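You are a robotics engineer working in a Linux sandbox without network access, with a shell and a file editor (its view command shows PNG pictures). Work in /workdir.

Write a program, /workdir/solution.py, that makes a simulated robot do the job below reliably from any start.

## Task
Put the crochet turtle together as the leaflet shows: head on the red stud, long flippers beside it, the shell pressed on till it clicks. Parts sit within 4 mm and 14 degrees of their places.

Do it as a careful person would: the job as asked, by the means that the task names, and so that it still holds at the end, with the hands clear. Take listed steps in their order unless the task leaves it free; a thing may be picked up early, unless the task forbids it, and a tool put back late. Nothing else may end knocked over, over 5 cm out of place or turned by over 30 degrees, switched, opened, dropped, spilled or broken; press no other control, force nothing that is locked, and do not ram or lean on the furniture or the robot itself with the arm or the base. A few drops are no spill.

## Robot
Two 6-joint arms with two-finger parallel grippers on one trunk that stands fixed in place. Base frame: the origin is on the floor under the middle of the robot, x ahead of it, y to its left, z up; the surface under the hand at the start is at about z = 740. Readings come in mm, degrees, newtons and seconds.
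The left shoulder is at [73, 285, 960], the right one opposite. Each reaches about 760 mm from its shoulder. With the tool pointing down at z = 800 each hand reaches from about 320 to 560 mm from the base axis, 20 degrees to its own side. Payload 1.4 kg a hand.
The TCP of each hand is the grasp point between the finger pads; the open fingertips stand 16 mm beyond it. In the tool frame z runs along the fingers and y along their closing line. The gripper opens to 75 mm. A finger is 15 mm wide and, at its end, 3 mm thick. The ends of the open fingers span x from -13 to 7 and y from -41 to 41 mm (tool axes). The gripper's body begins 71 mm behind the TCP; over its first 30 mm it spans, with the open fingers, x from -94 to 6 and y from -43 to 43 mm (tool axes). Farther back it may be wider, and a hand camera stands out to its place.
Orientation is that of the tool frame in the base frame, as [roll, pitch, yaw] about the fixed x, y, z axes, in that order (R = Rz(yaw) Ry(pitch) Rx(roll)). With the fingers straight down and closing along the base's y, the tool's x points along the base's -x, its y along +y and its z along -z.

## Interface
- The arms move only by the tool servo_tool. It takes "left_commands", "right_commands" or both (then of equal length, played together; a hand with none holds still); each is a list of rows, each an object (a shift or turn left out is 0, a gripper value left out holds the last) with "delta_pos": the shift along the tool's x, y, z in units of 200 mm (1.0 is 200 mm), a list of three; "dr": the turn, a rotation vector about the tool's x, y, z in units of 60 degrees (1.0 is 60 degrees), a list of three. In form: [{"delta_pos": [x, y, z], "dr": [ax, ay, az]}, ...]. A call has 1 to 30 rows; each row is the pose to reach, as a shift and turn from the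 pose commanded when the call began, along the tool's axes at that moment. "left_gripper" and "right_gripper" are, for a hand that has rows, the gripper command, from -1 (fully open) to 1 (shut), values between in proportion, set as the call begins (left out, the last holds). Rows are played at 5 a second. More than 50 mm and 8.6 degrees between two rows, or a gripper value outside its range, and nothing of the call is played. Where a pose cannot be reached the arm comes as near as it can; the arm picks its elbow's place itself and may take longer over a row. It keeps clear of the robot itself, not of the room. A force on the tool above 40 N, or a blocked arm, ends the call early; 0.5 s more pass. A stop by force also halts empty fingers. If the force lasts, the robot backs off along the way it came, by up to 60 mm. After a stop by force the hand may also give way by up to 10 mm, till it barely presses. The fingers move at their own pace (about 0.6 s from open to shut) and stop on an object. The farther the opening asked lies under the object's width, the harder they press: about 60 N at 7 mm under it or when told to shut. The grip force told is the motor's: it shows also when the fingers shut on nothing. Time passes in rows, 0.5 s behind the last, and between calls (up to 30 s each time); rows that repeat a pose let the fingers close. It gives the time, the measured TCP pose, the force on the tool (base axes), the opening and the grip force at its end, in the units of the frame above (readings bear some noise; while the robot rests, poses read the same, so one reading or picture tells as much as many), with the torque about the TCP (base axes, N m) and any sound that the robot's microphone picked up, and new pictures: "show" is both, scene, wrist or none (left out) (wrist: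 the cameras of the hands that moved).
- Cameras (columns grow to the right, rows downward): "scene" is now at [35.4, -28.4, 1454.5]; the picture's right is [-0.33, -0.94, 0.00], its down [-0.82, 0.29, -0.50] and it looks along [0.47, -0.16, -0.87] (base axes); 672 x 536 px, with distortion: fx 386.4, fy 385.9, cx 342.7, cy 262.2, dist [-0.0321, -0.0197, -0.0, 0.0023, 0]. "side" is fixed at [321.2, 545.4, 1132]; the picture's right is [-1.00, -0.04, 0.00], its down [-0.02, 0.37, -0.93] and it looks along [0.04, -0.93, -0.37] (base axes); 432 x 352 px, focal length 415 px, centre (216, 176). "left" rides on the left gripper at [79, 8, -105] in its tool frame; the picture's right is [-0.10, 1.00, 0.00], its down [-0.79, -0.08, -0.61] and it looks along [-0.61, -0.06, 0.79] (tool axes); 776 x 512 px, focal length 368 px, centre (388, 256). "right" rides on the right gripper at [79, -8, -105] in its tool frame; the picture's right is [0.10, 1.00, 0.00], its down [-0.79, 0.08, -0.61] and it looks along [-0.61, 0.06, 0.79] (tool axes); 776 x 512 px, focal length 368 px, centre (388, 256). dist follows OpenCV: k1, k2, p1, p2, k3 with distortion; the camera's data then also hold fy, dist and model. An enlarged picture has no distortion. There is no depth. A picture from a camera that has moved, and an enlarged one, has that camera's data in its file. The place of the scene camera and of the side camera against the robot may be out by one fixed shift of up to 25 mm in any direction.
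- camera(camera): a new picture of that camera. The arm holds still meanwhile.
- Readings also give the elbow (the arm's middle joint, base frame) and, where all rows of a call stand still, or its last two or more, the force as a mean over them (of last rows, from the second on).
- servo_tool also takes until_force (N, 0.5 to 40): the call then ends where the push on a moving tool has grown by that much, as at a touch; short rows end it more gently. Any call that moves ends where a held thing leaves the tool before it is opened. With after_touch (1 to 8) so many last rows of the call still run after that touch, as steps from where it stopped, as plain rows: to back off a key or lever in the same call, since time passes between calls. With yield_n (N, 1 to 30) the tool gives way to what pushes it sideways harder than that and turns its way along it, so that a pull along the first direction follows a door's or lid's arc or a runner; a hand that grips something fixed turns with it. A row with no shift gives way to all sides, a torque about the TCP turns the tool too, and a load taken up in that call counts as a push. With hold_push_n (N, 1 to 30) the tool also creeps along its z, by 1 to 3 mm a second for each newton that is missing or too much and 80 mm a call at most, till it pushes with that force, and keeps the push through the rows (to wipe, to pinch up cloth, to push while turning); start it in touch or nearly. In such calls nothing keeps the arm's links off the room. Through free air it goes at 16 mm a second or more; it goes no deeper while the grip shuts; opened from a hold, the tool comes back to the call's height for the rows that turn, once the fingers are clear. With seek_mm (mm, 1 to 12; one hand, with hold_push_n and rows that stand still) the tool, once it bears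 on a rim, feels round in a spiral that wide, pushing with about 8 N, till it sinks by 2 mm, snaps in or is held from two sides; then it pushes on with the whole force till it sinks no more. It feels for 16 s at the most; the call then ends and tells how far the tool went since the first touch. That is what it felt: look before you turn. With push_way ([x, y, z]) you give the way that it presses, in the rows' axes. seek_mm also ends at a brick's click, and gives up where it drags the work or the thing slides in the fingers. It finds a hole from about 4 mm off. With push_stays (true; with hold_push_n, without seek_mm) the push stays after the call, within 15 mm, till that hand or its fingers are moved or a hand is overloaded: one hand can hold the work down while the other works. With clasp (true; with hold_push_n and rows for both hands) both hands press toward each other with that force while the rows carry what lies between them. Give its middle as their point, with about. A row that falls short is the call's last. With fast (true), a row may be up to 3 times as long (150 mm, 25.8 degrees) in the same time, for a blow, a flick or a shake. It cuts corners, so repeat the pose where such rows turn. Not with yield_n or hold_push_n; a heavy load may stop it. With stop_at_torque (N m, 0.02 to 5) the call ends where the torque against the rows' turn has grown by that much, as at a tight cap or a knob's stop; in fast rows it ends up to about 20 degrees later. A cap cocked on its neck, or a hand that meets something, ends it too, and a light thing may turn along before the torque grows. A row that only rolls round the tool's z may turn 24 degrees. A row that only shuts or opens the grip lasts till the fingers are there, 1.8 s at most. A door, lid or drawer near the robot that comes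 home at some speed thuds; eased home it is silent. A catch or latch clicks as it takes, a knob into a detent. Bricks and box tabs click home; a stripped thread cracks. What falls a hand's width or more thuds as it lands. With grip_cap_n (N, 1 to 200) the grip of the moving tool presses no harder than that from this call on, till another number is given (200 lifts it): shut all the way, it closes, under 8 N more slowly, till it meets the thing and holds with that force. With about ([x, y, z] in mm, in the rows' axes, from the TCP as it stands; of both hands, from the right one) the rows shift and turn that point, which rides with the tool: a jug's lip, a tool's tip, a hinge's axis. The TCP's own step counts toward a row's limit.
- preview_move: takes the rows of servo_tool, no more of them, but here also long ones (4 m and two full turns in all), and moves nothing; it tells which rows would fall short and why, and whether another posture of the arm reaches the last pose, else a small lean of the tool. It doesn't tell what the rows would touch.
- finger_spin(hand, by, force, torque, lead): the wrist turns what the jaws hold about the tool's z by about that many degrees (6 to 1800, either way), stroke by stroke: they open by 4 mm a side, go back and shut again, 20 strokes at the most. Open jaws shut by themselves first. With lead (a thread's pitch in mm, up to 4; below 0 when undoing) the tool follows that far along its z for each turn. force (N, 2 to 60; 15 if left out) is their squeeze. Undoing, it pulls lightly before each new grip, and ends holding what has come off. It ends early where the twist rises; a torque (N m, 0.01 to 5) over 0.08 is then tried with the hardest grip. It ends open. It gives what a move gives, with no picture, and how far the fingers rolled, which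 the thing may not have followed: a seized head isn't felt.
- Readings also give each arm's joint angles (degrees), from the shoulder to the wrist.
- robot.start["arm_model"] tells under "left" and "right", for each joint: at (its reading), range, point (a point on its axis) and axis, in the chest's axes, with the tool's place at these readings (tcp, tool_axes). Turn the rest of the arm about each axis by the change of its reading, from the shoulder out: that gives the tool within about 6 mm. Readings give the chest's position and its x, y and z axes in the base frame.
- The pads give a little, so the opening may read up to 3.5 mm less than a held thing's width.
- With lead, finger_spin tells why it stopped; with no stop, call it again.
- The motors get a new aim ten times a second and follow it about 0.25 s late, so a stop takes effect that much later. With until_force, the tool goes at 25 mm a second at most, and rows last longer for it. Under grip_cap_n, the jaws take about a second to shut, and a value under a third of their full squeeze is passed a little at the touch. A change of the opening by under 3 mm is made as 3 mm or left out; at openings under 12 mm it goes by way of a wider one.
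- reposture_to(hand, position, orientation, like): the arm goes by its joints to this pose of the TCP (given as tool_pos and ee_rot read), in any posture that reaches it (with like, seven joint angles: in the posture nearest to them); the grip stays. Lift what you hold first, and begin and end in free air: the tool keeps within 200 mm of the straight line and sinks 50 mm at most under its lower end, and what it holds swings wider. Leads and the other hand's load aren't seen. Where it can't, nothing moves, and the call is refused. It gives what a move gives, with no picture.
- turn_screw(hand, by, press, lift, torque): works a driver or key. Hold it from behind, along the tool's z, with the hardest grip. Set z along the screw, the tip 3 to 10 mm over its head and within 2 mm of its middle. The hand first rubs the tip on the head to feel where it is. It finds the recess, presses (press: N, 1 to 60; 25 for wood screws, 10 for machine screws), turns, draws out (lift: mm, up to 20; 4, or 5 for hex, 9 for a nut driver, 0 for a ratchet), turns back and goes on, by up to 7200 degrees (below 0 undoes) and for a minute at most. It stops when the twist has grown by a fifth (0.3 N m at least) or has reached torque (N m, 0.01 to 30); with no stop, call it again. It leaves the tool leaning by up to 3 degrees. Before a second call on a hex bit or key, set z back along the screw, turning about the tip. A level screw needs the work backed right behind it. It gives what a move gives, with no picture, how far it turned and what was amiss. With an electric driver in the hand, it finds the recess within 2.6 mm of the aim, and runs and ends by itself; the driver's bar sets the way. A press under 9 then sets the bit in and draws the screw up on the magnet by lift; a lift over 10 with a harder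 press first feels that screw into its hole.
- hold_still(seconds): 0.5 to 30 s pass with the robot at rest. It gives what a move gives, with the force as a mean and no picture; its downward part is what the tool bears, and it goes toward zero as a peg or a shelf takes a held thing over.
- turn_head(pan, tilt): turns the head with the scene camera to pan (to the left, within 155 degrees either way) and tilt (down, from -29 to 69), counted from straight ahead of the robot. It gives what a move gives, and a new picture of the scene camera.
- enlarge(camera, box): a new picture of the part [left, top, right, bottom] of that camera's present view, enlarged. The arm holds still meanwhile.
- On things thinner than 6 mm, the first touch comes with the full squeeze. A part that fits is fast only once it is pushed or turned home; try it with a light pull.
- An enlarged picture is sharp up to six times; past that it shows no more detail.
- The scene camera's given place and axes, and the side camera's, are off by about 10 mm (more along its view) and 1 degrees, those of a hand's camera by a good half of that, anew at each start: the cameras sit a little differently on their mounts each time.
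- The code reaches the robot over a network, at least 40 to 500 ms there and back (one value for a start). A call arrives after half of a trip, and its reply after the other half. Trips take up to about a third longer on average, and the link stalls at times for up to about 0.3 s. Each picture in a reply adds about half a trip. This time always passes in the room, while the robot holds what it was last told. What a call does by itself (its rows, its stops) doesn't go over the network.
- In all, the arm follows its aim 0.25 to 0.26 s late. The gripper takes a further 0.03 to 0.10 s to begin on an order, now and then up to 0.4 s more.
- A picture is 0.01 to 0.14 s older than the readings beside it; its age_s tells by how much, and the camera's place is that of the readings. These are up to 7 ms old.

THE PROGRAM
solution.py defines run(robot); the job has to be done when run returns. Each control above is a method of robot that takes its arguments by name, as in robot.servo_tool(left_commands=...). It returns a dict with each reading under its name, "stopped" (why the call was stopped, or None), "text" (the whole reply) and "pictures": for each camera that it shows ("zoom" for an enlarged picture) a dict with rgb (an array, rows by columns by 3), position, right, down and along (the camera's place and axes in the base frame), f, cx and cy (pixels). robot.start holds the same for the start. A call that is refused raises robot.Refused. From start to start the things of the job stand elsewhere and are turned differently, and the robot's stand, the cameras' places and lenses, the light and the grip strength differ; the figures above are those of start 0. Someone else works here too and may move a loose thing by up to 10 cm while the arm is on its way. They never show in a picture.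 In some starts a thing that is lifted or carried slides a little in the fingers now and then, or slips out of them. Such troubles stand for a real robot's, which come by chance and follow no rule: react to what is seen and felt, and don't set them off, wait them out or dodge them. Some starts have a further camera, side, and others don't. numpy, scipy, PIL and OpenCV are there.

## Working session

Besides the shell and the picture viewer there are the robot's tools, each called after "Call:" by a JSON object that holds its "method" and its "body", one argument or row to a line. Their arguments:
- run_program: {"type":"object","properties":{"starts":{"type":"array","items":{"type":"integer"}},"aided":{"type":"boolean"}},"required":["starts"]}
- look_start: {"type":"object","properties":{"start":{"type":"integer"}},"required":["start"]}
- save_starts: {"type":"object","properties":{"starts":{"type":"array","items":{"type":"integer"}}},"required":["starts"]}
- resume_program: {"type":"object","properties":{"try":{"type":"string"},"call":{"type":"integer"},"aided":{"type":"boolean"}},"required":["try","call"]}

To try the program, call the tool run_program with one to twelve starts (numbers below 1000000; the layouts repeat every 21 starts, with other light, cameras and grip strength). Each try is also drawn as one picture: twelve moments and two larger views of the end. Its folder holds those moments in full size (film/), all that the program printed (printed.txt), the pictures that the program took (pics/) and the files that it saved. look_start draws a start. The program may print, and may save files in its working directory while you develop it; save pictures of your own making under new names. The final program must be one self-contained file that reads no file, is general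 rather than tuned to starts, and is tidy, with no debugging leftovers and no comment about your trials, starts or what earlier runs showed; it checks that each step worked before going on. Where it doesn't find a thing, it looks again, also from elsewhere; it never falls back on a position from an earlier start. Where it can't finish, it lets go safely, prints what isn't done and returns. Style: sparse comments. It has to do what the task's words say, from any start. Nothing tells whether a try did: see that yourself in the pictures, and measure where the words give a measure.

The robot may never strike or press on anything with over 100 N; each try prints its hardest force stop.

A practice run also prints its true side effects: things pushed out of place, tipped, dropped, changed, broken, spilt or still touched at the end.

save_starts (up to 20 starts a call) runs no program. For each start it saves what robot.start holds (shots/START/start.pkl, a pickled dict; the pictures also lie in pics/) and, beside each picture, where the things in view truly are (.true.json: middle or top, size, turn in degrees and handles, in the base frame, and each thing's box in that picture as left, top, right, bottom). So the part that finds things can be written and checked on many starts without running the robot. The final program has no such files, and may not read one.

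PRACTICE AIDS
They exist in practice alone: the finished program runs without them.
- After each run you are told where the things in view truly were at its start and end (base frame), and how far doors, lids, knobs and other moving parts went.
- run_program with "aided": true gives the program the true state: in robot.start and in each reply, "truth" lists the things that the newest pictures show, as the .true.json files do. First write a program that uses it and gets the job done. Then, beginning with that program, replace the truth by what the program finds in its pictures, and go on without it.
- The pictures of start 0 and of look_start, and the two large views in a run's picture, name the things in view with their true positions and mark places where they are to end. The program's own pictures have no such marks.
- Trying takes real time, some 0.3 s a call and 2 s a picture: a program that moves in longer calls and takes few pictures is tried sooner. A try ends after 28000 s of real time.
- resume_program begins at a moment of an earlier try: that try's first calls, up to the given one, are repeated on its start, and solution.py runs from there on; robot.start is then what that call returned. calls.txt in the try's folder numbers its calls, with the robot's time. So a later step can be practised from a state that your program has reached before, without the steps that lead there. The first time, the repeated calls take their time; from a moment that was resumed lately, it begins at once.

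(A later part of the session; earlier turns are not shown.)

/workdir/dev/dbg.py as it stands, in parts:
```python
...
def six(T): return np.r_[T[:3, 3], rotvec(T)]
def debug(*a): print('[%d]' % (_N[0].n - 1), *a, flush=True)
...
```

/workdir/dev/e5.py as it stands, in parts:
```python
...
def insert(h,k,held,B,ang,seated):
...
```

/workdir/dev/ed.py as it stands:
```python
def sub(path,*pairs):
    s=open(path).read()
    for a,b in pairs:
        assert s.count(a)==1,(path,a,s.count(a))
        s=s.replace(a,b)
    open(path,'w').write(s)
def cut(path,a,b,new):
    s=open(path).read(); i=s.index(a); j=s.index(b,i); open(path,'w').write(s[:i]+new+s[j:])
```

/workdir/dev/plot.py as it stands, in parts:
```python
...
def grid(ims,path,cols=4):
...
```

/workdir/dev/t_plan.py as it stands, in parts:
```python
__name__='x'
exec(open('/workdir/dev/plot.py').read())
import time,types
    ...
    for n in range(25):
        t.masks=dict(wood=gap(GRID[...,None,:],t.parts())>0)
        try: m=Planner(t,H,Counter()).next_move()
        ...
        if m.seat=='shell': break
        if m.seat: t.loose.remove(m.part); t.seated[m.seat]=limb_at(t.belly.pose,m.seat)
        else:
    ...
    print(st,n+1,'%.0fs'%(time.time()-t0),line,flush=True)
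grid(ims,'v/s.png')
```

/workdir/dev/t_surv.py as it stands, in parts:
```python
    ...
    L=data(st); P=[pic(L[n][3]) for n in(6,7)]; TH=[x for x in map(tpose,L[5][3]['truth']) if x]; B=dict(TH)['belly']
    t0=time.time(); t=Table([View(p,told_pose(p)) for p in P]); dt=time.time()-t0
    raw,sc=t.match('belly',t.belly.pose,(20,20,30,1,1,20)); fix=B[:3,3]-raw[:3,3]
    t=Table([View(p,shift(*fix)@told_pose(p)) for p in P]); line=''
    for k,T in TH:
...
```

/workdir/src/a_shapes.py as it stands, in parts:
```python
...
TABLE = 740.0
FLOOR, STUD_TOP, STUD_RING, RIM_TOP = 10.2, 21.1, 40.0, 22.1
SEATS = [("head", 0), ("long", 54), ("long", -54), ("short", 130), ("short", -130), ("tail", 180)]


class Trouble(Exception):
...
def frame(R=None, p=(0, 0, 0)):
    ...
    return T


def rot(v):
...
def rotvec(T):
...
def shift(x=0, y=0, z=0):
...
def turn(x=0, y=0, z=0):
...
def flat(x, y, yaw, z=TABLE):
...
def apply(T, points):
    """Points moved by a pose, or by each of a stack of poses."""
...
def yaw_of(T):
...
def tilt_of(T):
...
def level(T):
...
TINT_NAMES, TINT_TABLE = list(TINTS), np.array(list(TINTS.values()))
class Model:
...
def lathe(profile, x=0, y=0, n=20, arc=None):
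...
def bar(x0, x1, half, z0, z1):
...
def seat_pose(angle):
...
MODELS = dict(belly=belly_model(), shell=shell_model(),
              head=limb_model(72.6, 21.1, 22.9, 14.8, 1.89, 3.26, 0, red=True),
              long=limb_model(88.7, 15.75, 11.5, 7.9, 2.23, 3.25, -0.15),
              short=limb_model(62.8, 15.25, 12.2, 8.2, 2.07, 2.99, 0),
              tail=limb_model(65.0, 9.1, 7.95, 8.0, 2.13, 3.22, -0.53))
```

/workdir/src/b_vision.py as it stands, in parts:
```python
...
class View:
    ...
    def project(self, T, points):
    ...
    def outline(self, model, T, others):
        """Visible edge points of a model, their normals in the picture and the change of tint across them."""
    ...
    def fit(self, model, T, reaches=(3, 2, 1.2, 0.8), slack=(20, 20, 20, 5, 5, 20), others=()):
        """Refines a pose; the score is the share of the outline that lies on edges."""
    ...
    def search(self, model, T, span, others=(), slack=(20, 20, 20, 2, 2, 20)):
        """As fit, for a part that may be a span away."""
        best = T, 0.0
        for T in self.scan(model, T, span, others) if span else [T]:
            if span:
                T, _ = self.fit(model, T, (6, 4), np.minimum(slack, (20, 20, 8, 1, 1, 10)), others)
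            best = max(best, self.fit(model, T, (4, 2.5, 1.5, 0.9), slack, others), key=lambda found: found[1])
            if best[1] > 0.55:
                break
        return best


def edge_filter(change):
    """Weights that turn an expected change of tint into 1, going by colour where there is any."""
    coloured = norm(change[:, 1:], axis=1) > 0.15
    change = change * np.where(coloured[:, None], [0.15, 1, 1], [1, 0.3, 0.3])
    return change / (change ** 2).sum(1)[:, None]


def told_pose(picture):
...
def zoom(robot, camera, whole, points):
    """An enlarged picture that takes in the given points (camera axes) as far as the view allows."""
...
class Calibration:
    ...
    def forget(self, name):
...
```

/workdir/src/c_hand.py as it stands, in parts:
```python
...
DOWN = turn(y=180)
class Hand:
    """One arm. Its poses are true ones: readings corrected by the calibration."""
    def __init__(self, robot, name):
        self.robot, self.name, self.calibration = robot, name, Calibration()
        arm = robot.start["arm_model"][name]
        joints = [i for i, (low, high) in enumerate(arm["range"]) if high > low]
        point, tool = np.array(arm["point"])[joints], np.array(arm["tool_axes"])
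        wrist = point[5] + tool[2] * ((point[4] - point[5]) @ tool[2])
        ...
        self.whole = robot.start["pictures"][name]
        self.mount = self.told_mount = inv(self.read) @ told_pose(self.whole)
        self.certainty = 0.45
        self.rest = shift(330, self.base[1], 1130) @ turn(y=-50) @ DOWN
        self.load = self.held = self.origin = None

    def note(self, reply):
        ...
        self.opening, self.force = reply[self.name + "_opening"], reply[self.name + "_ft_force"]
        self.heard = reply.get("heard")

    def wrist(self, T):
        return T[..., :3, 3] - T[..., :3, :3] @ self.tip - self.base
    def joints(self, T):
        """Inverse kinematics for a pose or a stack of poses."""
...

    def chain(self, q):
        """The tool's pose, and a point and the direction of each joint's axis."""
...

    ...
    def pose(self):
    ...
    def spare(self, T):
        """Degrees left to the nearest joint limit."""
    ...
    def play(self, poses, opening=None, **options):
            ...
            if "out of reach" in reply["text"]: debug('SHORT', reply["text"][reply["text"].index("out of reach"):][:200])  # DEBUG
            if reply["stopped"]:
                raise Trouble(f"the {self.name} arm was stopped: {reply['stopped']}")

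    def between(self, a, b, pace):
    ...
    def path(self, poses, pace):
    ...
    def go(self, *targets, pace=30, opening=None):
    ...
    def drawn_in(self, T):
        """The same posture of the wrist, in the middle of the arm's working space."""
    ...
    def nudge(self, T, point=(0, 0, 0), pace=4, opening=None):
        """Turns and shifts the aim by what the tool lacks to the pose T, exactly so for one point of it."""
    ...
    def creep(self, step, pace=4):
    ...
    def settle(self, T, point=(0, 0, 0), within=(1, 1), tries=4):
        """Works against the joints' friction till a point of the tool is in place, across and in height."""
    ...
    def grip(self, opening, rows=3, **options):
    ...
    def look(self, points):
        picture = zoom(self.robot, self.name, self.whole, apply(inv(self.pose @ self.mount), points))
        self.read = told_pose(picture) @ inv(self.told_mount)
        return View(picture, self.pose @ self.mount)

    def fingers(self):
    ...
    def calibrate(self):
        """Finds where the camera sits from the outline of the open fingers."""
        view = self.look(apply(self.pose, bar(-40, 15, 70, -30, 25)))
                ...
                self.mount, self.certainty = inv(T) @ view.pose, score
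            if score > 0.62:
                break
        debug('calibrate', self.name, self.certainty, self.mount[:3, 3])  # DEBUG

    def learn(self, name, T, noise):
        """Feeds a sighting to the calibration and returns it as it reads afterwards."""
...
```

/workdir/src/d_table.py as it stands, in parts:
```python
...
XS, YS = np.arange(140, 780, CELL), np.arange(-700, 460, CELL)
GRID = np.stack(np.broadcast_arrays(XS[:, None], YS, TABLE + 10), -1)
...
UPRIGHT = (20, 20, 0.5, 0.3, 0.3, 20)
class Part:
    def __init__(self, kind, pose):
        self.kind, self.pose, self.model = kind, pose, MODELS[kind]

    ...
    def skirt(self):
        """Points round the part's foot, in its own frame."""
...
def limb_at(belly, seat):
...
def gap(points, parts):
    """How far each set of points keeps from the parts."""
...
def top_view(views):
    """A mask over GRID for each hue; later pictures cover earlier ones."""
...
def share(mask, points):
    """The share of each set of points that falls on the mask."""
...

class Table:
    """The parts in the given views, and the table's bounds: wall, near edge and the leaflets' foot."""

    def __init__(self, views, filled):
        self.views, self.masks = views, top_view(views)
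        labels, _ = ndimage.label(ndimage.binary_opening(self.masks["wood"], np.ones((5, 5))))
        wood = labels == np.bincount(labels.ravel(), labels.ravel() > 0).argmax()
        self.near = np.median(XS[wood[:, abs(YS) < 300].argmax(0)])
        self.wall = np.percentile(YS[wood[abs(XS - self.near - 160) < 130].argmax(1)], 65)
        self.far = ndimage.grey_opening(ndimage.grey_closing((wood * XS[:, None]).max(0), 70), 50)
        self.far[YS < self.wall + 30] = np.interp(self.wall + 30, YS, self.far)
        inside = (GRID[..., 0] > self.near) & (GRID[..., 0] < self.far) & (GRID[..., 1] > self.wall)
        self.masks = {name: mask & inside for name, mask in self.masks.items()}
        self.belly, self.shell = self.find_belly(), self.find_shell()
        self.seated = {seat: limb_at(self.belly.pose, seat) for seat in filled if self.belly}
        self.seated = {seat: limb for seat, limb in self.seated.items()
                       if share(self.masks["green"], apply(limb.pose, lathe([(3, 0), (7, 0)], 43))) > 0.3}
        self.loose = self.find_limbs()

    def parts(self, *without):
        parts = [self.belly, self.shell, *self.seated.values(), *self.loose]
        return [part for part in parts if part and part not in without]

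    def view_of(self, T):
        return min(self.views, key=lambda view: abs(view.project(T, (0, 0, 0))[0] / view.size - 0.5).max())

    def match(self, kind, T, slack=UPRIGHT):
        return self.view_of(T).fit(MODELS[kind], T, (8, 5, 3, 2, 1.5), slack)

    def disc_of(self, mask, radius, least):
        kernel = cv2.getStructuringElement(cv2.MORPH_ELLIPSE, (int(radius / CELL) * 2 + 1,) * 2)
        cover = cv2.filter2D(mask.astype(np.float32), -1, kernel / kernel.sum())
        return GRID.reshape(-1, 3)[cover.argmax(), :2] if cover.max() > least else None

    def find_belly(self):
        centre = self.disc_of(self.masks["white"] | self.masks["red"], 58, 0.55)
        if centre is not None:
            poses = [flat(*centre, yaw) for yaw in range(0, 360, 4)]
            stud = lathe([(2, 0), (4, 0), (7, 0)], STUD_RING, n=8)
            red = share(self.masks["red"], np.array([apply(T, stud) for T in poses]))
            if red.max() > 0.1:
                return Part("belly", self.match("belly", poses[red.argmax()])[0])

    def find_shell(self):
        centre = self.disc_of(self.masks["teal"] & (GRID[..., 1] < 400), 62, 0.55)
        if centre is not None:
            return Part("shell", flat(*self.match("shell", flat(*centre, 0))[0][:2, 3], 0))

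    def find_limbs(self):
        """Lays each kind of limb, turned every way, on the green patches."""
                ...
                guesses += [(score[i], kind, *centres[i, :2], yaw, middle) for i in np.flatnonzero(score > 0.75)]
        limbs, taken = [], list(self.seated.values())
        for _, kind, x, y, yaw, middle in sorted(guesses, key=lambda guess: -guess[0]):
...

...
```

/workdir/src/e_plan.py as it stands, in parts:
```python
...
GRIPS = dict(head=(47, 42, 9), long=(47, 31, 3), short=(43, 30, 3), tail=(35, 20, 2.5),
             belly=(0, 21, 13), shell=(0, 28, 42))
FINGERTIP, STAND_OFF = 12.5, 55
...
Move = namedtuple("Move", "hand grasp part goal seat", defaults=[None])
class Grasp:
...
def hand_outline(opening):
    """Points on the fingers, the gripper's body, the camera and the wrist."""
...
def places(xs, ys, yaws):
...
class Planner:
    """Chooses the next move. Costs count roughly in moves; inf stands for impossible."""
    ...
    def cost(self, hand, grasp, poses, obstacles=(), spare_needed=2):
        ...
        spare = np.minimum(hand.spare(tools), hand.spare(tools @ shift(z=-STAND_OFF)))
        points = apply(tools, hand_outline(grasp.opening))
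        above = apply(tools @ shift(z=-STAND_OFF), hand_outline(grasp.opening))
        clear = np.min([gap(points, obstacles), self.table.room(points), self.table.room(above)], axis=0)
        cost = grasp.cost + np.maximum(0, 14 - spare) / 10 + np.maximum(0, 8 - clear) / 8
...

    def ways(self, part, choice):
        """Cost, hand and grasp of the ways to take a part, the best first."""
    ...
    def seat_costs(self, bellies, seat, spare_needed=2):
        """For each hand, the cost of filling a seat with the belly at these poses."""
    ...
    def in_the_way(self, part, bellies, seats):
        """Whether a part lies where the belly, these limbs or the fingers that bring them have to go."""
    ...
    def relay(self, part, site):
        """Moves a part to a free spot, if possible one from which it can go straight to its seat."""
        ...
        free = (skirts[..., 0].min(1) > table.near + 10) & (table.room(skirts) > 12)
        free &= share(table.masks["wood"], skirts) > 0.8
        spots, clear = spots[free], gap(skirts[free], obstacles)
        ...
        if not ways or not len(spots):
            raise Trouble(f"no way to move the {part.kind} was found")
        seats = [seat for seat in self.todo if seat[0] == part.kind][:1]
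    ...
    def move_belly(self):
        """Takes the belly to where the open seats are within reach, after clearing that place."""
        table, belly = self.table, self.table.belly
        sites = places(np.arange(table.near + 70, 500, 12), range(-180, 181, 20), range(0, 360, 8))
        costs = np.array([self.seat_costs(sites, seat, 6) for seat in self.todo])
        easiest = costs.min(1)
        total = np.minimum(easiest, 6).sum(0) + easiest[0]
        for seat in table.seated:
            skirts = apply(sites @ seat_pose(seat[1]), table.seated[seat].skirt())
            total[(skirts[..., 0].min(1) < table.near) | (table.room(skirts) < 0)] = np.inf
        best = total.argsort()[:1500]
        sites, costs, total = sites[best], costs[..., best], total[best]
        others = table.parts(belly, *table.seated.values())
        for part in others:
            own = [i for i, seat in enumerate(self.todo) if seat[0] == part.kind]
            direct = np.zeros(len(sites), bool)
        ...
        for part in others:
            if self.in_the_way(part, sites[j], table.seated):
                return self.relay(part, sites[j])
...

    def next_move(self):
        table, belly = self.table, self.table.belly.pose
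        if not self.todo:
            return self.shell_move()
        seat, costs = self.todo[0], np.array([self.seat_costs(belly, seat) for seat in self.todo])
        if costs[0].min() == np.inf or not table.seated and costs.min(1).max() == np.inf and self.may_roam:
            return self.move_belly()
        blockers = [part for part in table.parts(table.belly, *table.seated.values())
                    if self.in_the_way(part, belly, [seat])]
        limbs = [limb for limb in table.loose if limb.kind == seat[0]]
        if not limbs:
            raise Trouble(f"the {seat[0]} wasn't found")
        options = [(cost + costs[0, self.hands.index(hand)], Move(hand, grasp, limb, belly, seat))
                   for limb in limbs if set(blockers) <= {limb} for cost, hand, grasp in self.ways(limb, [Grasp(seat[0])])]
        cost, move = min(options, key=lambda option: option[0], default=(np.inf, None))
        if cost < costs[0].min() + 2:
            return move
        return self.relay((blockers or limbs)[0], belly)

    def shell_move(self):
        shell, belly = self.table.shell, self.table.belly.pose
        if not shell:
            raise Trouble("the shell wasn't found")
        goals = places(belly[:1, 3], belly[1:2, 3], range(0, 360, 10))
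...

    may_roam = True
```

View /workdir/v/s.png

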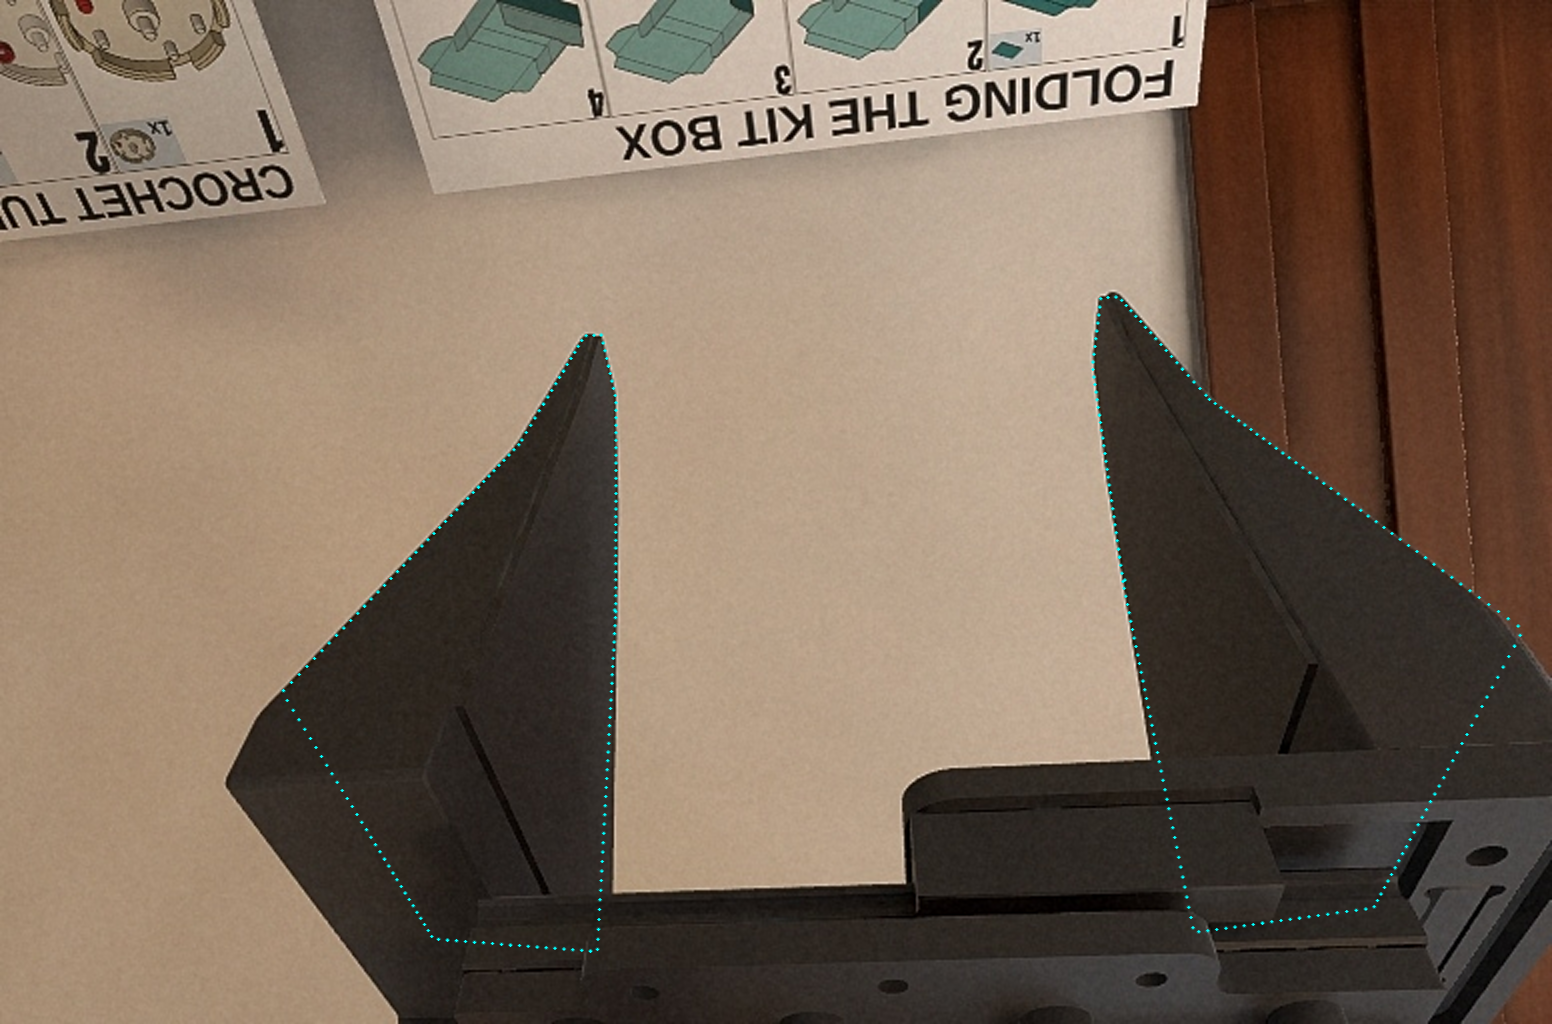

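```bash
cd /workdir && cp -r src /workdir/dev/src_v1 && python - <<'E'
import sys; sys.path.insert(0,'dev')
from ed import *
sub('src/c_hand.py',
('''        self.mount = self.told_mount = inv(self.read) @ told_pose(self.whole)
        self.certainty = 0.45
''','''        self.mount, self.certainty = inv(self.read) @ told_pose(self.whole), 0.4
'''),
('''        self.load = self.held = self.origin = None
''','''        self.load = self.held = self.clarity = self.origin = self.taken_at = None
        self.clicked = False
'''),
('''        self.heard = reply.get("heard")

''','''
'''),
('''    def chain(self, q):''','''    def outline(self, T, points):
        """Points of the tool at each pose, and with them the side of the forearm that faces the wall."""
        q = np.radians(self.joints(T))
        swing, pitch = q[..., 0], q[..., 1:4].sum(-1)
        link = np.stack([np.sin(pitch) * np.cos(swing), np.sin(pitch) * np.sin(swing), np.cos(pitch)], -1)
        forearm = self.base + self.wrist(T) - self.links[2] * link - [0, 75, 0]
        return np.concatenate([apply(T, points), forearm[..., None, :]], -2)

    def chain(self, q):'''),
('''            if reply["stopped"]:
                raise Trouble(f"the {self.name} arm was stopped: {reply['stopped']}")
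''','''            if reply.get("heard"): debug('HEARD', reply["heard"])  # DEBUG
            self.clicked |= any(sound in str(reply.get("heard")) for sound in ("snap", "click"))
            if reply["stopped"]:
                raise Trouble(f"the {self.name} arm was stopped: {reply['stopped']}")
            if "leant on" in reply["text"]:
                raise Trouble(f"the {self.name} arm touched something")
'''),
('''        self.read = told_pose(picture) @ inv(self.told_mount)
''',''),
('''        """Finds where the camera sits from the outline of the open fingers."""''','''        """Finds where the camera sits from the outline of the open fingers; returns whether that was clear."""'''),
('''            if score > 0.62:
                break
        debug('calibrate', self.name, self.certainty, self.mount[:3, 3])  # DEBUG
''','''            if score > 0.62:
                break
        debug('calibrate', self.name, self.certainty, self.mount[:3, 3])  # DEBUG
        return self.certainty > 0.58
'''))

cut('src/d_table.py','class Table:','    def parts(self','''class Table:
    """The parts in the given views, and the table's bounds: wall, near edge and the leaflets' foot.

    The belly's last known pose stands in for it while the shell hides it.
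    """

    def __init__(self, views, filled, last_belly=None):
        self.wood = top_view(views)["wood"]
        labels, _ = ndimage.label(ndimage.binary_opening(self.wood, np.ones((5, 5))))
        top = labels == np.bincount(labels.ravel(), labels.ravel() > 0).argmax()
        self.near = np.median(XS[top[:, abs(YS) < 300].argmax(0)])
        self.wall = np.percentile(YS[top[abs(XS - self.near - 160) < 130].argmax(1)], 65)
        self.far = ndimage.grey_opening(ndimage.grey_closing((top * XS[:, None]).max(0), 70), 50)
        self.far[YS < self.wall + 30] = np.interp(self.wall + 30, YS, self.far)
        self.filled, self.last_belly = filled, last_belly
        self.belly, self.shell, self.seated, self.loose = None, None, {}, []
        self.add(views)

    def add(self, views):
        """Adds the missing parts that these views show."""
        inside = (GRID[..., 0] > self.near) & (GRID[..., 0] < self.far) & (GRID[..., 1] > self.wall)
        self.views, self.masks = views, {name: mask & inside for name, mask in top_view(views).items()}
        self.shell = self.shell or self.find_shell()
        self.belly = self.belly or self.find_belly()
        if self.belly:
            for seat in self.filled:
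                limb = limb_at(self.belly.pose, seat)
                green = share(self.masks["green"], apply(limb.pose, lathe([(3, 0), (7, 0)], 43)))
                if green > 0.3 or self.covered(limb):
                    self.seated.setdefault(seat, limb)
            self.loose += self.find_limbs()

    def complete(self):
        return len(self.parts()) == len(SEATS) + 2

    def covered(self, part):
        return bool(self.shell) and gap(apply(part.pose, part.skirt()), [self.shell]) < -15

''')
cut('src/d_table.py','    def find_belly(self):','    def find_shell','''    def find_belly(self):
        centre = self.disc_of(self.masks["white"] | self.masks["red"], 58, 0.55)
        if centre is not None:
            poses = [flat(*centre, yaw) for yaw in range(0, 360, 4)]
            stud = lathe([(2, 0), (4, 0), (7, 0)], STUD_RING, n=8)
            red = share(self.masks["red"], np.array([apply(T, stud) for T in poses]))
            if red.max() > 0.1:
                return Part("belly", self.match("belly", poses[red.argmax()])[0])
        if self.last_belly is not None and self.covered(Part("belly", self.last_belly)):
            return Part("belly", self.last_belly)

''')
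sub('src/d_table.py',
('''limbs, taken = [], list(self.seated.values())''','''limbs, taken = [], [*self.seated.values(), *self.loose]'''),
('''    def match(self, kind, T, slack=UPRIGHT):''','''    def match(self, kind, T, slack=UPRIGHT):'''))

sub('src/e_plan.py',
('''        points = apply(tools, hand_outline(grasp.opening))
        above = apply(tools @ shift(z=-STAND_OFF), hand_outline(grasp.opening))
''','''        points = hand.outline(tools, hand_outline(grasp.opening))
        above = hand.outline(tools @ shift(z=-STAND_OFF), hand_outline(grasp.opening))
'''),
('table.masks["wood"]','table.wood'),
('''        """Takes the belly to where the open seats are within reach, after clearing that place."""
        table, belly = self.table, self.table.belly
''','''        """Takes the bare belly to where its seats are within reach, after clearing that place."""
        table, belly = self.table, self.table.belly
        if table.seated:
            return self.relay(list(table.seated.values())[-1], belly.pose)
'''),
('''for seat in self.todo])
        easiest''','''for seat in SEATS])
        easiest'''),
('''        for seat in table.seated:
            skirts = apply(sites @ seat_pose(seat[1]), table.seated[seat].skirt())
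            total[(skirts[..., 0].min(1) < table.near) | (table.room(skirts) < 0)] = np.inf
''',''),
('''        others = table.parts(belly, *table.seated.values())
        for part in others:
            own = [i for i, seat in enumerate(self.todo) if''','''        others = table.parts(belly)
        for part in others:
            own = [i for i, seat in enumerate(SEATS) if'''),
('self.in_the_way(part, sites[j], table.seated)','self.in_the_way(part, sites[j], [])'))
cut('src/e_plan.py','    def next_move(self):','    def shell_move','''    def next_move(self):
        table, belly = self.table, self.table.belly.pose
        if any(table.covered(part) for part in table.parts(table.shell)):
            return self.relay(table.shell, belly)
        if not self.todo:
            return self.shell_move()
        costs = np.array([self.seat_costs(belly, seat, 0.5 if table.seated else 3) for seat in self.todo])
        debug('seat costs', costs.T.round(1).tolist())  # DEBUG
        if costs.min(1).max() == np.inf:
            return self.move_belly()
        seat, finish = self.todo[0], dict(zip(self.hands, costs[0]))
        blockers = [part for part in table.parts(table.belly, *table.seated.values())
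                    if self.in_the_way(part, belly, [seat])]
        limbs = [limb for limb in table.loose if limb.kind == seat[0]]
        if not limbs:
            raise Trouble(f"the {NAMES[seat[0]]} wasn't found")
        options = [(cost + finish[hand], Move(hand, grasp, limb, belly, seat))
                   for limb in limbs if set(blockers) <= {limb}
                   for cost, hand, grasp in self.ways(limb, [Grasp(seat[0])])]
        cost, move = min(options, key=lambda option: option[0], default=(np.inf, None))
        return move if cost < costs[0].min() + 2 else self.relay((blockers or limbs)[0], belly)

''')
s=open('src/e_plan.py').read().replace("\n    may_roam = True\n","").replace('{part.kind} was found','{part.name} was found'); open('src/e_plan.py','w').write(s)
sub('src/a_shapes.py',('''("tail", 180)]
''','''("tail", 180)]
NAMES = dict(belly="belly", head="head", long="long flipper", short="short flipper", tail="tail", shell="shell")
'''))
sub('src/d_table.py',('self.kind, self.pose, self.model = kind, pose, MODELS[kind]','self.kind, self.pose, self.name, self.model = kind, pose, NAMES[kind], MODELS[kind]'))
E
cat > src/f_job.py <<'E'


# The job

EYELET = np.array([0, 0, 14.0])
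STUD_TOUCH, PIN_TOUCH = 12, 35
PANS = (-10, -30, 12)
# How far one sighting can be trusted: x, y, z, tilt about x and y, yaw.
NOISE = dict(belly=(1, 1, 1, 0.4, 0.4, 0.5), shell=(1, 1, 1, 1.5, 1.5, 500))
LOOSE = (20, 20, 20, 12, 12, 20)


def region(kind, T, margin):
    points = np.concatenate(MODELS[kind].corners)
    low, high = points.min(0), points.max(0)
    return apply(T, bar(low[0] - margin, high[0] + margin, high[1] + margin, 0, high[2]))


def upright(T, point):
    """The level pose that keeps a point of T in its place."""
    return frame(rot([0, 0, yaw_of(T)]), apply(T, point)) @ shift(*-np.asarray(point))


def askew(part):
    """Poses in which a part may have come to rest after a fall."""
    if part.kind == "shell":
        tilts = [(0, 0), (18, 0), (-18, 0), (0, 18), (0, -18)]
        return [level(part.pose) @ shift(z=z) @ turn(x, y) for z in (15, 30) for x, y in tilts]
    middle = np.array([GRIPS[part.kind][0], 0, 10])
    tilts = [(0, 0, 12), (0, 14, 5), (0, -14, 5), (40, 0, 3), (-40, 0, 3)]
    return [level(part.pose) @ shift(*middle + [0, 0, z]) @ turn(x, y) @ shift(*-middle) for x, y, z in tilts]


class Job:
    def __init__(self, robot):
        self.robot = robot
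        self.hands = [Hand(robot, "left"), Hand(robot, "right")]
        self.table = self.anchor = self.drift = self.last_belly = self.pan = self.whole = None
        self.filled, self.redone, self.failures = [], set(), Counter()
        self.troubles, self.ready, self.closed = 0, False, False

    # Looking

    def scene_views(self, pan):
        if pan != self.pan:
            self.whole = self.robot.turn_head(pan=pan, tilt=60)["pictures"]["scene"]
            self.pan = pan
        back, fix = inv(told_pose(self.whole)), np.eye(4) if self.anchor is None else self.anchor
        tiles = [apply(back @ shift(y=y), bar(200, 680, 270, TABLE, TABLE)) for y in (-370, 150)]
        pictures = [zoom(self.robot, "scene", self.whole, tile) for tile in tiles]
        return [View(picture, fix @ told_pose(picture)) for picture in pictures]

    def hand_views(self, hand):
        """A picture of the table from above, taken past the fingers."""
        self.travel(hand, shift(330, 0.55 * hand.base[1], 1030) @ turn(y=-10) @ DOWN)
        view = hand.look(apply(hand.pose @ hand.mount, [(-500, -500, 100), (500, 500, 100)]))
        view.size[1] = view.project(hand.pose, (6, 0, FINGERTIP))[0][1] - 30
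        self.park(hand)
        return [view]

    def survey(self):
        """Finds the parts, looking from other places as long as some are missing."""
        pans = np.roll(PANS, -(self.troubles // 2)).tolist()
        table = self.table = Table(self.scene_views(pans[0]), self.filled, self.last_belly)
        for place in pans[1:] + self.hands[::-1]:
            if table.complete():
                break
            debug('LOOK AGAIN', [p.kind for p in table.parts()])  # DEBUG
            table.add(self.hand_views(place) if place in self.hands else self.scene_views(place))
        debug('survey', [(p.kind, p.pose[:2, 3].round().tolist(), round(yaw_of(p.pose))) for p in table.parts(*table.seated.values())], list(table.seated))  # DEBUG
        if not table.belly:
            raise Trouble("the belly wasn't found")
        self.last_belly = level(table.belly.pose)

    def anchor_scene(self):
        """Finds how far the head camera is off, from the belly as a hand sees it."""
        belly = self.table.belly
        hand = min(self.hands, key=lambda hand: norm(hand.base - belly.pose[:3, 3]))
        way = (belly.pose[:3, 3] - hand.base)[:2]
        spot = hand.base[:2] + way * np.clip(norm(way) - 60, 220, 420) / norm(way)
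        self.travel(hand, flat(*spot, np.degrees(np.arctan2(way[1], way[0])), 870) @ DOWN)
        self.sight(hand, belly, 55)
        self.park(hand)
        table = Table(self.scene_views(self.pan), [])
        if table.belly:
            seen, _ = table.match("belly", table.belly.pose, (20, 20, 30, 1, 1, 20))
            if norm((belly.pose - seen)[:3, 3]) < 50:
                self.anchor = shift(*(belly.pose - seen)[:3, 3])
                debug('anchor', self.anchor[:3, 3])  # DEBUG

    def sight(self, hand, part, span=0):
        """Updates a part's pose from the hand's camera; it may be a span away."""
        view = hand.look(region(part.kind, part.pose, 10 + 0.8 * span))
        others = [hand.fingers()]
        if part is self.table.belly:
            others += [(limb.model, limb_at(part.pose, seat).pose) for seat, limb in self.table.seated.items()]
        T, score = view.search(part.model, part.pose, span, others)
        if span and part is not self.table.belly:
            for guess in askew(part):
                if score > 0.55:
                    break
                T, score = max((T, score), view.search(part.model, guess, span, others, LOOSE), key=by_score)
        debug(' sight', hand.name, part.kind, round(score, 2), six(inv(part.pose) @ T), 'z %.1f tilt %.1f' % (T[2, 3] - TABLE, tilt_of(T)))  # DEBUG
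        if score < 0.35:
            raise Trouble(f"the {part.name} isn't where it was seen")
        if part.kind == "shell":
            T = T @ turn(z=yaw_of(part.pose) - yaw_of(T))
        part.pose = hand.learn(part.kind, T, NOISE.get(part.kind, (1, 1, 2, 2, 2, 1)))

    def register(self, sighted, surveyed):
        """Shifts the other parts as a hand's sighting has shifted this one, and corrects the head camera."""
        self.drift = shift(*(sighted.pose - surveyed)[:2, 3])
        self.anchor = shift(*0.25 * self.drift[:2, 3]) @ self.anchor
        for part in self.table.parts(sighted):
            part.pose = self.drift @ part.pose

    def find_load(self, hand, view, others=()):
        """Updates how the load lies in the fingers, where it may have slid or swung."""
        load, others = hand.load, [hand.fingers(), *others]
        spin = 1 if load.kind == "shell" else 5
        T, score = view.fit(load.model, hand.pose @ hand.held, (4, 2.5, 1.5, 0.8), (4, 4, 4, 5, 5, spin), others)
        for swing, x, z in product((0, 12, -12, 25, -25), (0, 8, -8), (0, 8)):
            if score > 0.7 * hand.clarity:
                break
            guess = hand.pose @ shift(x, 0, z) @ turn(y=swing) @ hand.held
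            T, score = max((T, score), view.fit(load.model, guess, (7, 4, 2.5, 1.5, 0.8), (9, 9, 9, 9, 9, spin), others),
                           key=by_score)
        slid = six(inv(hand.pose @ hand.held @ shift(z=14)) @ T @ shift(z=14))  # DEBUG
        debug('   SLID' if norm(slid[:3]) > 3 or norm(slid[3:]) > 4 else '   load', round(score, 2), slid, hand.opening)  # DEBUG
        if score < 0.28:
            raise Trouble(f"the {load.name} wasn't seen in the fingers")
        hand.held, hand.clarity = inv(hand.pose) @ T, (hand.clarity + score) / 2
        return load.model, T

    def check_load(self, hand):
        self.find_load(hand, hand.look(region(hand.load.kind, hand.pose @ hand.held, 12)))

    # Moving

    def travel(self, hand, goal, opening=None):
        """Goes to a pose by the lowest way that keeps clear of everything."""
        points = hand_outline(opening or hand.opening)
        if hand.load:
            points = np.r_[points, apply(hand.held, hand.load.skirt())]
        obstacles = self.table.parts(hand.load)

        def raised(T, height):
            return T @ shift(z=max(0, TABLE + height - apply(T, points)[:, 2].min()) / T[2, 2])

        routes = []
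        for height, detour in product((25, 40, 55, 78, 110), (False, True)):
            a, b = raised(hand.pose, height), raised(goal, height)
            route = [a, hand.drawn_in(a), hand.drawn_in(b), b] if detour else [a, b]
            rows = np.array(hand.path(route, 15))
            swept = hand.outline(rows, points)
            room = self.table.room(swept)
            clear = min(gap(swept, obstacles).min() - 14, room.min() - min(8, room[0] - 2, room[-1] - 2),
                        5 * hand.spare(rows).min())
            routes.append((route, min(clear, 0)))
            if clear >= 0:
                break
        route, clear = max(routes, key=by_score)
        debug(' travel', hand.name, len(routes), round(clear, 1), round(hand.spare(goal)))  # DEBUG
        if clear < -12 and goal is not hand.rest:
            raise Trouble(f"no clear way for the {hand.name} hand was found")
        if norm((route[0] - hand.pose)[:3, 3]) > 5:
            hand.go(route[0], pace=12)
        hand.go(*route[1:], goal, pace=22 if hand.load else 32, opening=opening)

    def park(self, hand):
        if norm((hand.pose - hand.rest)[:3, 3]) > 40:
            if self.table:
                self.travel(hand, hand.rest, opening=75)
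            else:
                hand.go(hand.rest, opening=75)

    def fetch(self, hand, part, grasp):
        def target(back=0):
            return upright(part.pose, grasp.pose[:3, 3]) @ grasp.pose @ shift(z=-back)

        hand.calibration.forget(part.kind)
        on_top = gap(part.middle()[None], self.table.parts(part)) < (50 if part.kind == "shell" else 5)
        self.travel(hand, shift(z=30 * on_top) @ target(STAND_OFF), max(grasp.opening, 55))
        surveyed = part.pose
        self.sight(hand, part, 30 if self.troubles < 2 else 50)
        self.register(part, part.pose if on_top else surveyed)
        hand.nudge(target(30), pace=10, opening=grasp.opening)
        self.sight(hand, part)
        hand.settle(target(28), within=(2, 5), tries=2)
        hand.nudge(target(3), pace=6)
        hand.settle(target(), within=(1.2, 1), tries=4)
        debug(' at grasp', six(inv(target()) @ hand.pose), hand.force)  # DEBUG
        if norm((target() - hand.pose)[:3, 3]) > 5:
            raise Trouble(f"the fingers didn't get round the {part.name}")
        hand.grip(0, 7, grip_cap_n=200 if part.kind in ("belly", "shell") else 45)
        debug(' gripped', hand.opening, six(inv(target()) @ hand.pose))  # DEBUG
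        if not -8 < hand.opening - grasp.width < 6:
            raise Trouble(f"the grip on the {part.name} failed")
        for each in self.hands:
            each.calibration.forget(part.kind)
        hand.load, hand.held, hand.clarity = part, inv(hand.pose) @ part.pose, 0.65
        hand.origin, hand.taken_at, hand.clicked = part.pose, hand.pose, False
        hand.nudge(hand.pose @ shift(z=-25), pace=7)
        self.check_load(hand)

    def let_go(self, hand):
        """Opens the fingers and backs away from what they held."""
        load = hand.load
        load.pose = hand.pose @ hand.held
        hand.grip(GRIPS[load.kind][1] + 15, 3, grip_cap_n=200)
        hand.load = None
        hand.nudge(hand.pose @ shift(z=-45), pace=9)

    def set_down(self, hand, goal):
        def target(height=0):
            return shift(z=height) @ goal @ inv(hand.held)

        self.travel(hand, target(22))
        self.check_load(hand)
        hand.nudge(target(3), pace=6)
        hand.settle(target(-1), within=(3, 1.5), tries=2)
        debug(' set down', six(inv(goal) @ hand.pose @ hand.held), hand.force)  # DEBUG
        if (hand.pose - target())[2, 3] > 7:
            raise Trouble(f"the {hand.load.name} didn't get down to the table")
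        self.let_go(hand)

    # Fitting

    def thread(self, hand, place, point, touch, see):
        """Lowers the load till the hole at a point of it slips over a stud or pin that it meets at a height.

        place(height) is the load's pose above its seat. see() refreshes the belly's pose and the load's.
        """
        def miss():
            return apply(hand.pose @ hand.held, point) - apply(place(0), point)

        for _ in range(3):
            hand.nudge(place(touch + 7) @ inv(hand.held), apply(hand.held, point), pace=6)
            for _ in range(3):
                hand.settle(place(touch + 5) @ inv(hand.held), apply(hand.held, point), (0.8, 2))
                see()
                if norm(miss()[:2]) < 1.3:
                    break
            sink = miss()[2] - touch + 6
            for step in range(16):
                down = np.clip(sink, 0.5, 3.5)
                sink -= down
                probe = np.array([np.cos(1.3 * step), np.sin(1.3 * step)]) * (step > 7)
                hand.creep([*np.clip(probe - miss()[:2], -2, 2), -down])
                debug('   step', miss(), hand.force)  # DEBUG
                if step % 4 == 3 or miss()[2] < touch - 4:
                    see()
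                    if miss()[2] < touch - 3.5 and norm(miss()[:2]) < 2.2:
                        return miss
            debug(' MISSED')  # DEBUG
            hand.creep((0, 0, 12))
        raise Trouble(f"the {hand.load.name} didn't slip into its place")

    def fit_limb(self, hand, seat):
        table, belly, limb = self.table, self.table.belly, hand.load

        def place(height):
            return belly.pose @ seat_pose(seat[1]) @ shift(z=height)

        def see(span=0):
            view = hand.look(np.r_[apply(place(0), bar(-60, 25, 62 + span / 2, 5, 20)),
                                   region(limb.kind, hand.pose @ hand.held, 4)])
            others = [(MODELS[at[0]], limb_at(belly.pose, at).pose) for at in table.seated]
            others.append(self.find_load(hand, view, others + [(belly.model, belly.pose)]))
            B, score = view.search(belly.model, belly.pose, span, others + [hand.fingers()])
            debug('  see %.2f' % score, 'eye', six(inv(B @ seat_pose(seat[1]) @ shift(z=14)) @ others[-1][1] @ shift(z=14)), 'belly', six(inv(belly.pose) @ B))  # DEBUG
            if score < 0.35:
                raise Trouble("the belly isn't where it was seen")
            belly.pose = hand.learn("belly", B, NOISE["belly"]) if span else B

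        self.travel(hand, place(34) @ inv(hand.held))
        see(30 if self.troubles < 2 else 50)
        miss = self.thread(hand, place, EYELET, STUD_TOUCH, see)
        hand.creep((0, 0, -max(miss()[2], 1)), pace=3)
        self.let_go(hand)
        table.seated[seat] = limb
        table.loose.remove(limb)
        if seat not in self.inspect(hand, [seat]):
            raise Trouble(f"the {limb.name} doesn't sit in its place")
        self.filled.append(seat)

    def inspect(self, hand, seats):
        """Measures limbs against the belly; returns how far those that sit on their studs are off their places."""
        belly, found = self.table.belly, {}
        limbs = {seat: limb_at(belly.pose, seat) for seat in self.table.seated}
        view = hand.look(np.concatenate([region("belly", belly.pose, 10)] +
                                        [region(seat[0], limbs[seat].pose, 8) for seat in seats]))
        others = [hand.fingers()] + [(limb.model, limb.pose) for limb in limbs.values()]
        B, score = view.search(belly.model, belly.pose, 10, others)
        if score < 0.35:
            raise Trouble("the belly isn't where it was seen")
        for seat in seats:
            place = limb_at(B, seat)
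            T, limb_score = view.fit(place.model, place.pose, (6, 4, 2.5, 1.5, 0.9), (3, 3, 3, 3, 3, 8),
                                     [hand.fingers(), (belly.model, B)])
            off = inv(place.pose) @ T
            debug(' inspect', seat, '%.2f %.2f' % (score, limb_score), six(shift(z=-14) @ off @ shift(z=14)))  # DEBUG
            if limb_score > 0.3 and norm(apply(off, EYELET) - EYELET) < 5 and norm(rotvec(off)) < 12:
                found[seat] = off
        belly.pose = hand.learn("belly", B, NOISE["belly"])
        return found

    def check_limbs(self, hand):
        """Checks all limbs before the shell covers them; returns them as one model in the belly's frame."""
        offs = self.inspect(hand, SEATS)
        crooked = {seat for seat, off in offs.items() if abs(yaw_of(off)) > 5.5} - self.redone
        self.redone |= crooked
        self.filled = [seat for seat in offs if seat not in crooked]
        if self.filled != SEATS:
            raise Trouble("not all the limbs sit in their places")
        return Model([(TINT_NAMES[tint], apply(seat_pose(angle) @ off, corners)) for (kind, angle), off in offs.items()
                      for tint, corners in zip(MODELS[kind].tints, MODELS[kind].corners)])

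    def fit_shell(self, move):
        """The shell hides the belly from the hand's camera, so the limbs serve as marks."""
        hand, shell, belly = move.hand, move.part, self.table.belly

        def place(height):
            return flat(*belly.pose[:2, 3], yaw_of(move.goal), belly.pose[2, 3] + height)

        def see(span=0):
            view = hand.look(apply(belly.pose, lathe([(125, 0)])))
            others = [hand.fingers(), self.find_load(hand, view)]
            B, score = view.search(marks, belly.pose, span, others, (10, 10, 1, 0.3, 0.3, 3))
            debug('  shell %.2f' % score, 'belly', six(inv(belly.pose) @ B), 'rel', six(inv(B) @ others[1][1]))  # DEBUG
            if score < 0.3:
                raise Trouble("the limbs weren't seen round the shell")
            belly.pose = B

        self.travel(hand, place(60) @ move.grasp.pose)
        surveyed = belly.pose
        self.sight(hand, belly, 30 if self.troubles < 2 else 50)
        self.register(belly, surveyed)
        hand.nudge(place(42) @ move.grasp.pose, pace=8)
        marks, sighted = self.check_limbs(hand), belly.pose
        self.fetch(hand, shell, move.grasp)
        belly.pose = sighted
        self.travel(hand, place(58) @ inv(hand.held))
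        see(15)
        lead = (hand.aim - hand.read)[2, 3]
        self.press(hand, self.thread(hand, place, np.zeros(3), PIN_TOUCH, see))
        hand.creep((0, 0, lead - (hand.aim - hand.read)[2, 3]), pace=12)
        if not hand.clicked:
            raise Trouble("the shell didn't click")
        self.let_go(hand)
        view = hand.look(apply(belly.pose, lathe([(125, 0)])))
        T, shell_score = view.search(shell.model, place(RIM_TOP), 10, [hand.fingers()])
        B, score = view.search(marks, belly.pose, 10, [hand.fingers(), (shell.model, T)])
        off = shift(z=-RIM_TOP) @ inv(B) @ T
        debug(' closed %.2f %.2f' % (shell_score, score), six(inv(B) @ T))  # DEBUG
        if min(score, shell_score) > 0.4 and (norm(off[:3, 3]) > 6 or tilt_of(off) > 8):
            raise Trouble("the shell doesn't sit on the belly")
        self.closed = True

    def press(self, hand, miss):
        """Presses the shell down till it clicks or the push has grown too hard."""
        for _ in range(22):
            if hand.clicked or hand.force[2] > 34:
                break
            guided = miss()[2] > RIM_TOP + 3
            try:
                hand.creep([*-0.7 * miss()[:2] * guided, -4 if guided else -6])
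            except Trouble:
                if not hand.clicked:
                    raise
            debug('  press', miss(), hand.force, hand.clicked)  # DEBUG

    # The whole

    def unload(self, hand):
        """Puts a load back where it came from."""
        hand.grip(0, 4)
        if hand.opening < 4:
            hand.load = None
            return
        try:
            self.set_down(hand, hand.origin)
        except Trouble:
            if hand.load:
                self.travel(hand, shift(z=30) @ hand.taken_at)
                hand.go(shift(z=4) @ hand.taken_at, pace=5)
                self.let_go(hand)

    def recover(self, hand):
        """Frees a hand of its load and parks it."""
        for attempt in range(4):
            try:
                if hand.load:
                    self.unload(hand) if attempt < 2 else self.let_go(hand)
                elif hand.pose[2, 3] < TABLE + 70:
                    hand.grip(max(hand.opening, 45), 3, grip_cap_n=200)
                    hand.nudge(hand.pose @ shift(z=-45), pace=9)
                return self.park(hand)
            except (Trouble, self.robot.Refused) as trouble:
                print("Trouble:", trouble)

    def prepare(self):
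        for hand in self.hands:
            self.park(hand)
        for hand in self.hands:
            if not hand.calibrate():
                hand.go(hand.drawn_in(hand.rest))
                hand.calibrate()
                self.park(hand)
        self.ready = True

    def step(self):
        """Looks at the table and makes one move."""
        if not self.ready:
            self.prepare()
        self.survey()
        if self.anchor is None:
            return self.anchor_scene()
        move = Planner(self.table, self.hands, self.failures).next_move()
        debug('MOVE', move.hand.name, move.grasp.key, move.goal[:2, 3], round(yaw_of(move.goal)), move.seat)  # DEBUG
        self.filled = [seat for seat, limb in self.table.seated.items() if limb is not move.part]
        self.failures[move.hand.name, move.grasp.key] += 1
        if move.seat == "shell":
            self.fit_shell(move)
        else:
            self.fetch(move.hand, move.part, move.grasp)
            if move.seat:
                self.fit_limb(move.hand, move.seat)
                self.troubles = 0
            else:
                self.set_down(move.hand, self.drift @ move.goal)
        self.failures = Counter({(name, key): count for (name, key), count in self.failures.items()
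                                 if key[0] != move.part.kind})
        self.park(move.hand)

    def work(self):
        for _ in range(60):
            try:
                self.step()
            except (Trouble, self.robot.Refused) as trouble:
                print("Trouble:", trouble)
                self.troubles += 1
                for hand in self.hands:
                    self.recover(hand)
            if self.closed:
                return print("The turtle is finished.")
            if self.troubles > 6:
                break
        print("Not fitted:", ", ".join([NAMES[seat[0]] for seat in SEATS if seat not in self.filled] + ["shell"]))


def run(robot):
    Job(robot).work()
E
python - <<'E'
import sys; sys.path.insert(0,'/workdir/dev')
from ed import *
sub('/workdir/src/b_vision.py',
('''            best = max(best, self.fit(model, T, (4, 2.5, 1.5, 0.9), slack, others), key=lambda found: found[1])''',
 '''            best = max(best, self.fit(model, T, (4, 2.5, 1.5, 0.9), slack, others), key=by_score)'''),
('''def edge_filter(change):''','''def by_score(found):
    return found[1]


def edge_filter(change):'''),
('''                T, _ = self.fit(model, T, (6, 4), np.minimum(slack, (20, 20, 8, 1, 1, 10)), others)''',
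 '''                T, _ = self.fit(model, T, (6, 4), np.minimum(slack, (20, 20, 8, slack[3] / 2, slack[4] / 2, 10)), others)'''))
s=open('/workdir/dev/t_plan.py').read().replace("t.masks=dict(wood=gap(GRID[...,None,:],t.parts())>0)","t.wood=gap(GRID[...,None,:],t.parts())>0").replace("if m.seat: t.loose","if m.part in t.seated.values(): t.seated={s:l for s,l in t.seated.items() if l is not m.part}; t.loose.append(m.part)\n        if m.seat: t.loose").replace("ims=[]\n","ims=[]; im=None\n").replace("grid(ims,'v/s.png')","")
open('/workdir/dev/t_plan.py','w').write(s)
s=open('/workdir/dev/t_surv.py').read().replace("for p in P]); dt","for p in P],[]); dt").replace("for p in P]); line","for p in P],[]); line")
open('/workdir/dev/t_surv.py','w').write(s)
E
./build.sh && export OMP_NUM_THREADS=1 OPENBLAS_NUM_THREADS=1 && (timeout 560 python dev/t_plan.py 21 22 23 24 25 26 27 28 29 30 > /tmp/p1.txt 2>&1 & timeout 560 python dev/t_plan.py 31 32 33 34 35 36 37 38 39 40 > /tmp/p2.txt 2>&1; wait; cat /tmp/p1.txt /tmp/p2.txt)
```

```text
1388 solution.py
21 12 23s  l:tair(-15, 0) r:lon r:bel[384.  20.  80.] r:hear(-15, 0) l:HEA r:LON r:lon l:LON l:SHO r:SHO l:TAI r:SHE
22 10 15s  r:shor r:bel[ 382. -120.  -40.] r:HEA r:LON r:LON r:SHO l:SHO l:tai(15, -12) r:TAI r:SHE
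23 12 17s  r:shor l:bel[396.  40.  80.] r:hear(-15, 0) l:HEA r:LON l:LON l:SHO l:sho r:SHO l:tai(-30, 0) l:TAI r:SHE
24 12 16s  r:bel[ 378. -120.  -32.] r:hear r:HEA l:lonr r:LON r:lonr r:LON r:SHO l:SHO l:tair r:TAI r:SHE
25 10 11s  r:bel[ 392. -160.  -48.] r:HEA r:LON r:LON r:SHO l:shor l:SHO r:tair(-30, 0) r:TAI r:SHE
26 12 19s  l:shor r:bel[394.  40.  80.] l:hear l:HEA r:LON l:LON l:SHO l:sho r:SHO l:tair l:TAI r:SHE
27 11 16s  l:bel[378. 160.  48.] r:hea l:HEA l:LON r:lonr l:LON r:SHO l:SHO l:TAI r:she l:SHE
28 13 24s  r:bel[382.  40.  80.] r:hea(-30, 0) l:HEA r:LON l:lon(15, 0) l:LON l:shor(-15, 0) l:SHO r:SHO r:tair(-30, 0) l:TAI r:she(-30, 0) r:SHE
29 12 24s  r:hear r:tair r:bel(-15, 0)[ 382. -140.  -40.] r:HEA r:LON r:lonr(15, 0) r:LON r:SHO l:sho(-15, 0) l:SHO r:TAI r:SHE
30 13 22s  r:lonr r:bel[394.  40.  80.] r:hea l:HEA r:LON r:lonr l:LON l:SHO l:sho r:SHO r:tair l:TAI r:SHE
31 10 9s  r:hear(-15, 0) l:HEA r:lonr r:LON r:LON r:SHO r:SHO l:tai r:TAI r:SHE
32 13 17s  r:bel[ 374. -120.  -32.] r:lon r:hea(0, -12) r:HEA r:LON r:LON l:shor r:SHO l:shor(30, 0) l:SHO l:tair r:TAI r:SHE
33 11 13s  l:bel[398. -40. -80.] r:HEA r:LON l:LON l:shor l:SHO l:shor r:SHO l:tai r:TAI r:SHE
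34 10 14s  r:tai l:bel[382. -20. 104.] r:HEA r:LON l:LON l:SHO r:shor r:SHO r:TAI r:SHE
35 10 14s  r:sho r:bel[ 384. -120.  -32.] r:hear r:HEA r:LON r:LON r:SHO l:SHO r:TAI r:SHE
36 11 17s  l:sho r:bel[392. -40. -80.] r:HEA r:LON l:LON l:SHO l:shor r:SHO l:tair r:TAI r:SHE
37 13 18s  l:bel[370. -40. -24.] r:hear r:HEA l:lonr l:LON r:lonr r:LON l:shor r:SHO l:SHO r:tai(0, 12) r:TAI r:SHE
38 14 27s  l:shor r:bel(15, 0)[382. -20. 104.] r:HEA r:LON l:sho l:lonr l:LON l:SHO l:shor r:SHO l:tai(-15, 0) r:TAI r:she(-15, 0) r:SHE
39 11 18s  r:tai r:bel[ 382. -160.  128.] r:HEA l:LON r:LON l:sho(-15, -12) r:SHO r:shor r:SHO r:TAI r:SHE
40 13 25s  r:lonr r:bel(15, 0)[376. -60.  96.] r:HEA r:LON r:lonr(-15, 0) l:LON l:sho(15, 0) l:SHO r:shor r:SHO l:tair r:TAI r:SHE
```

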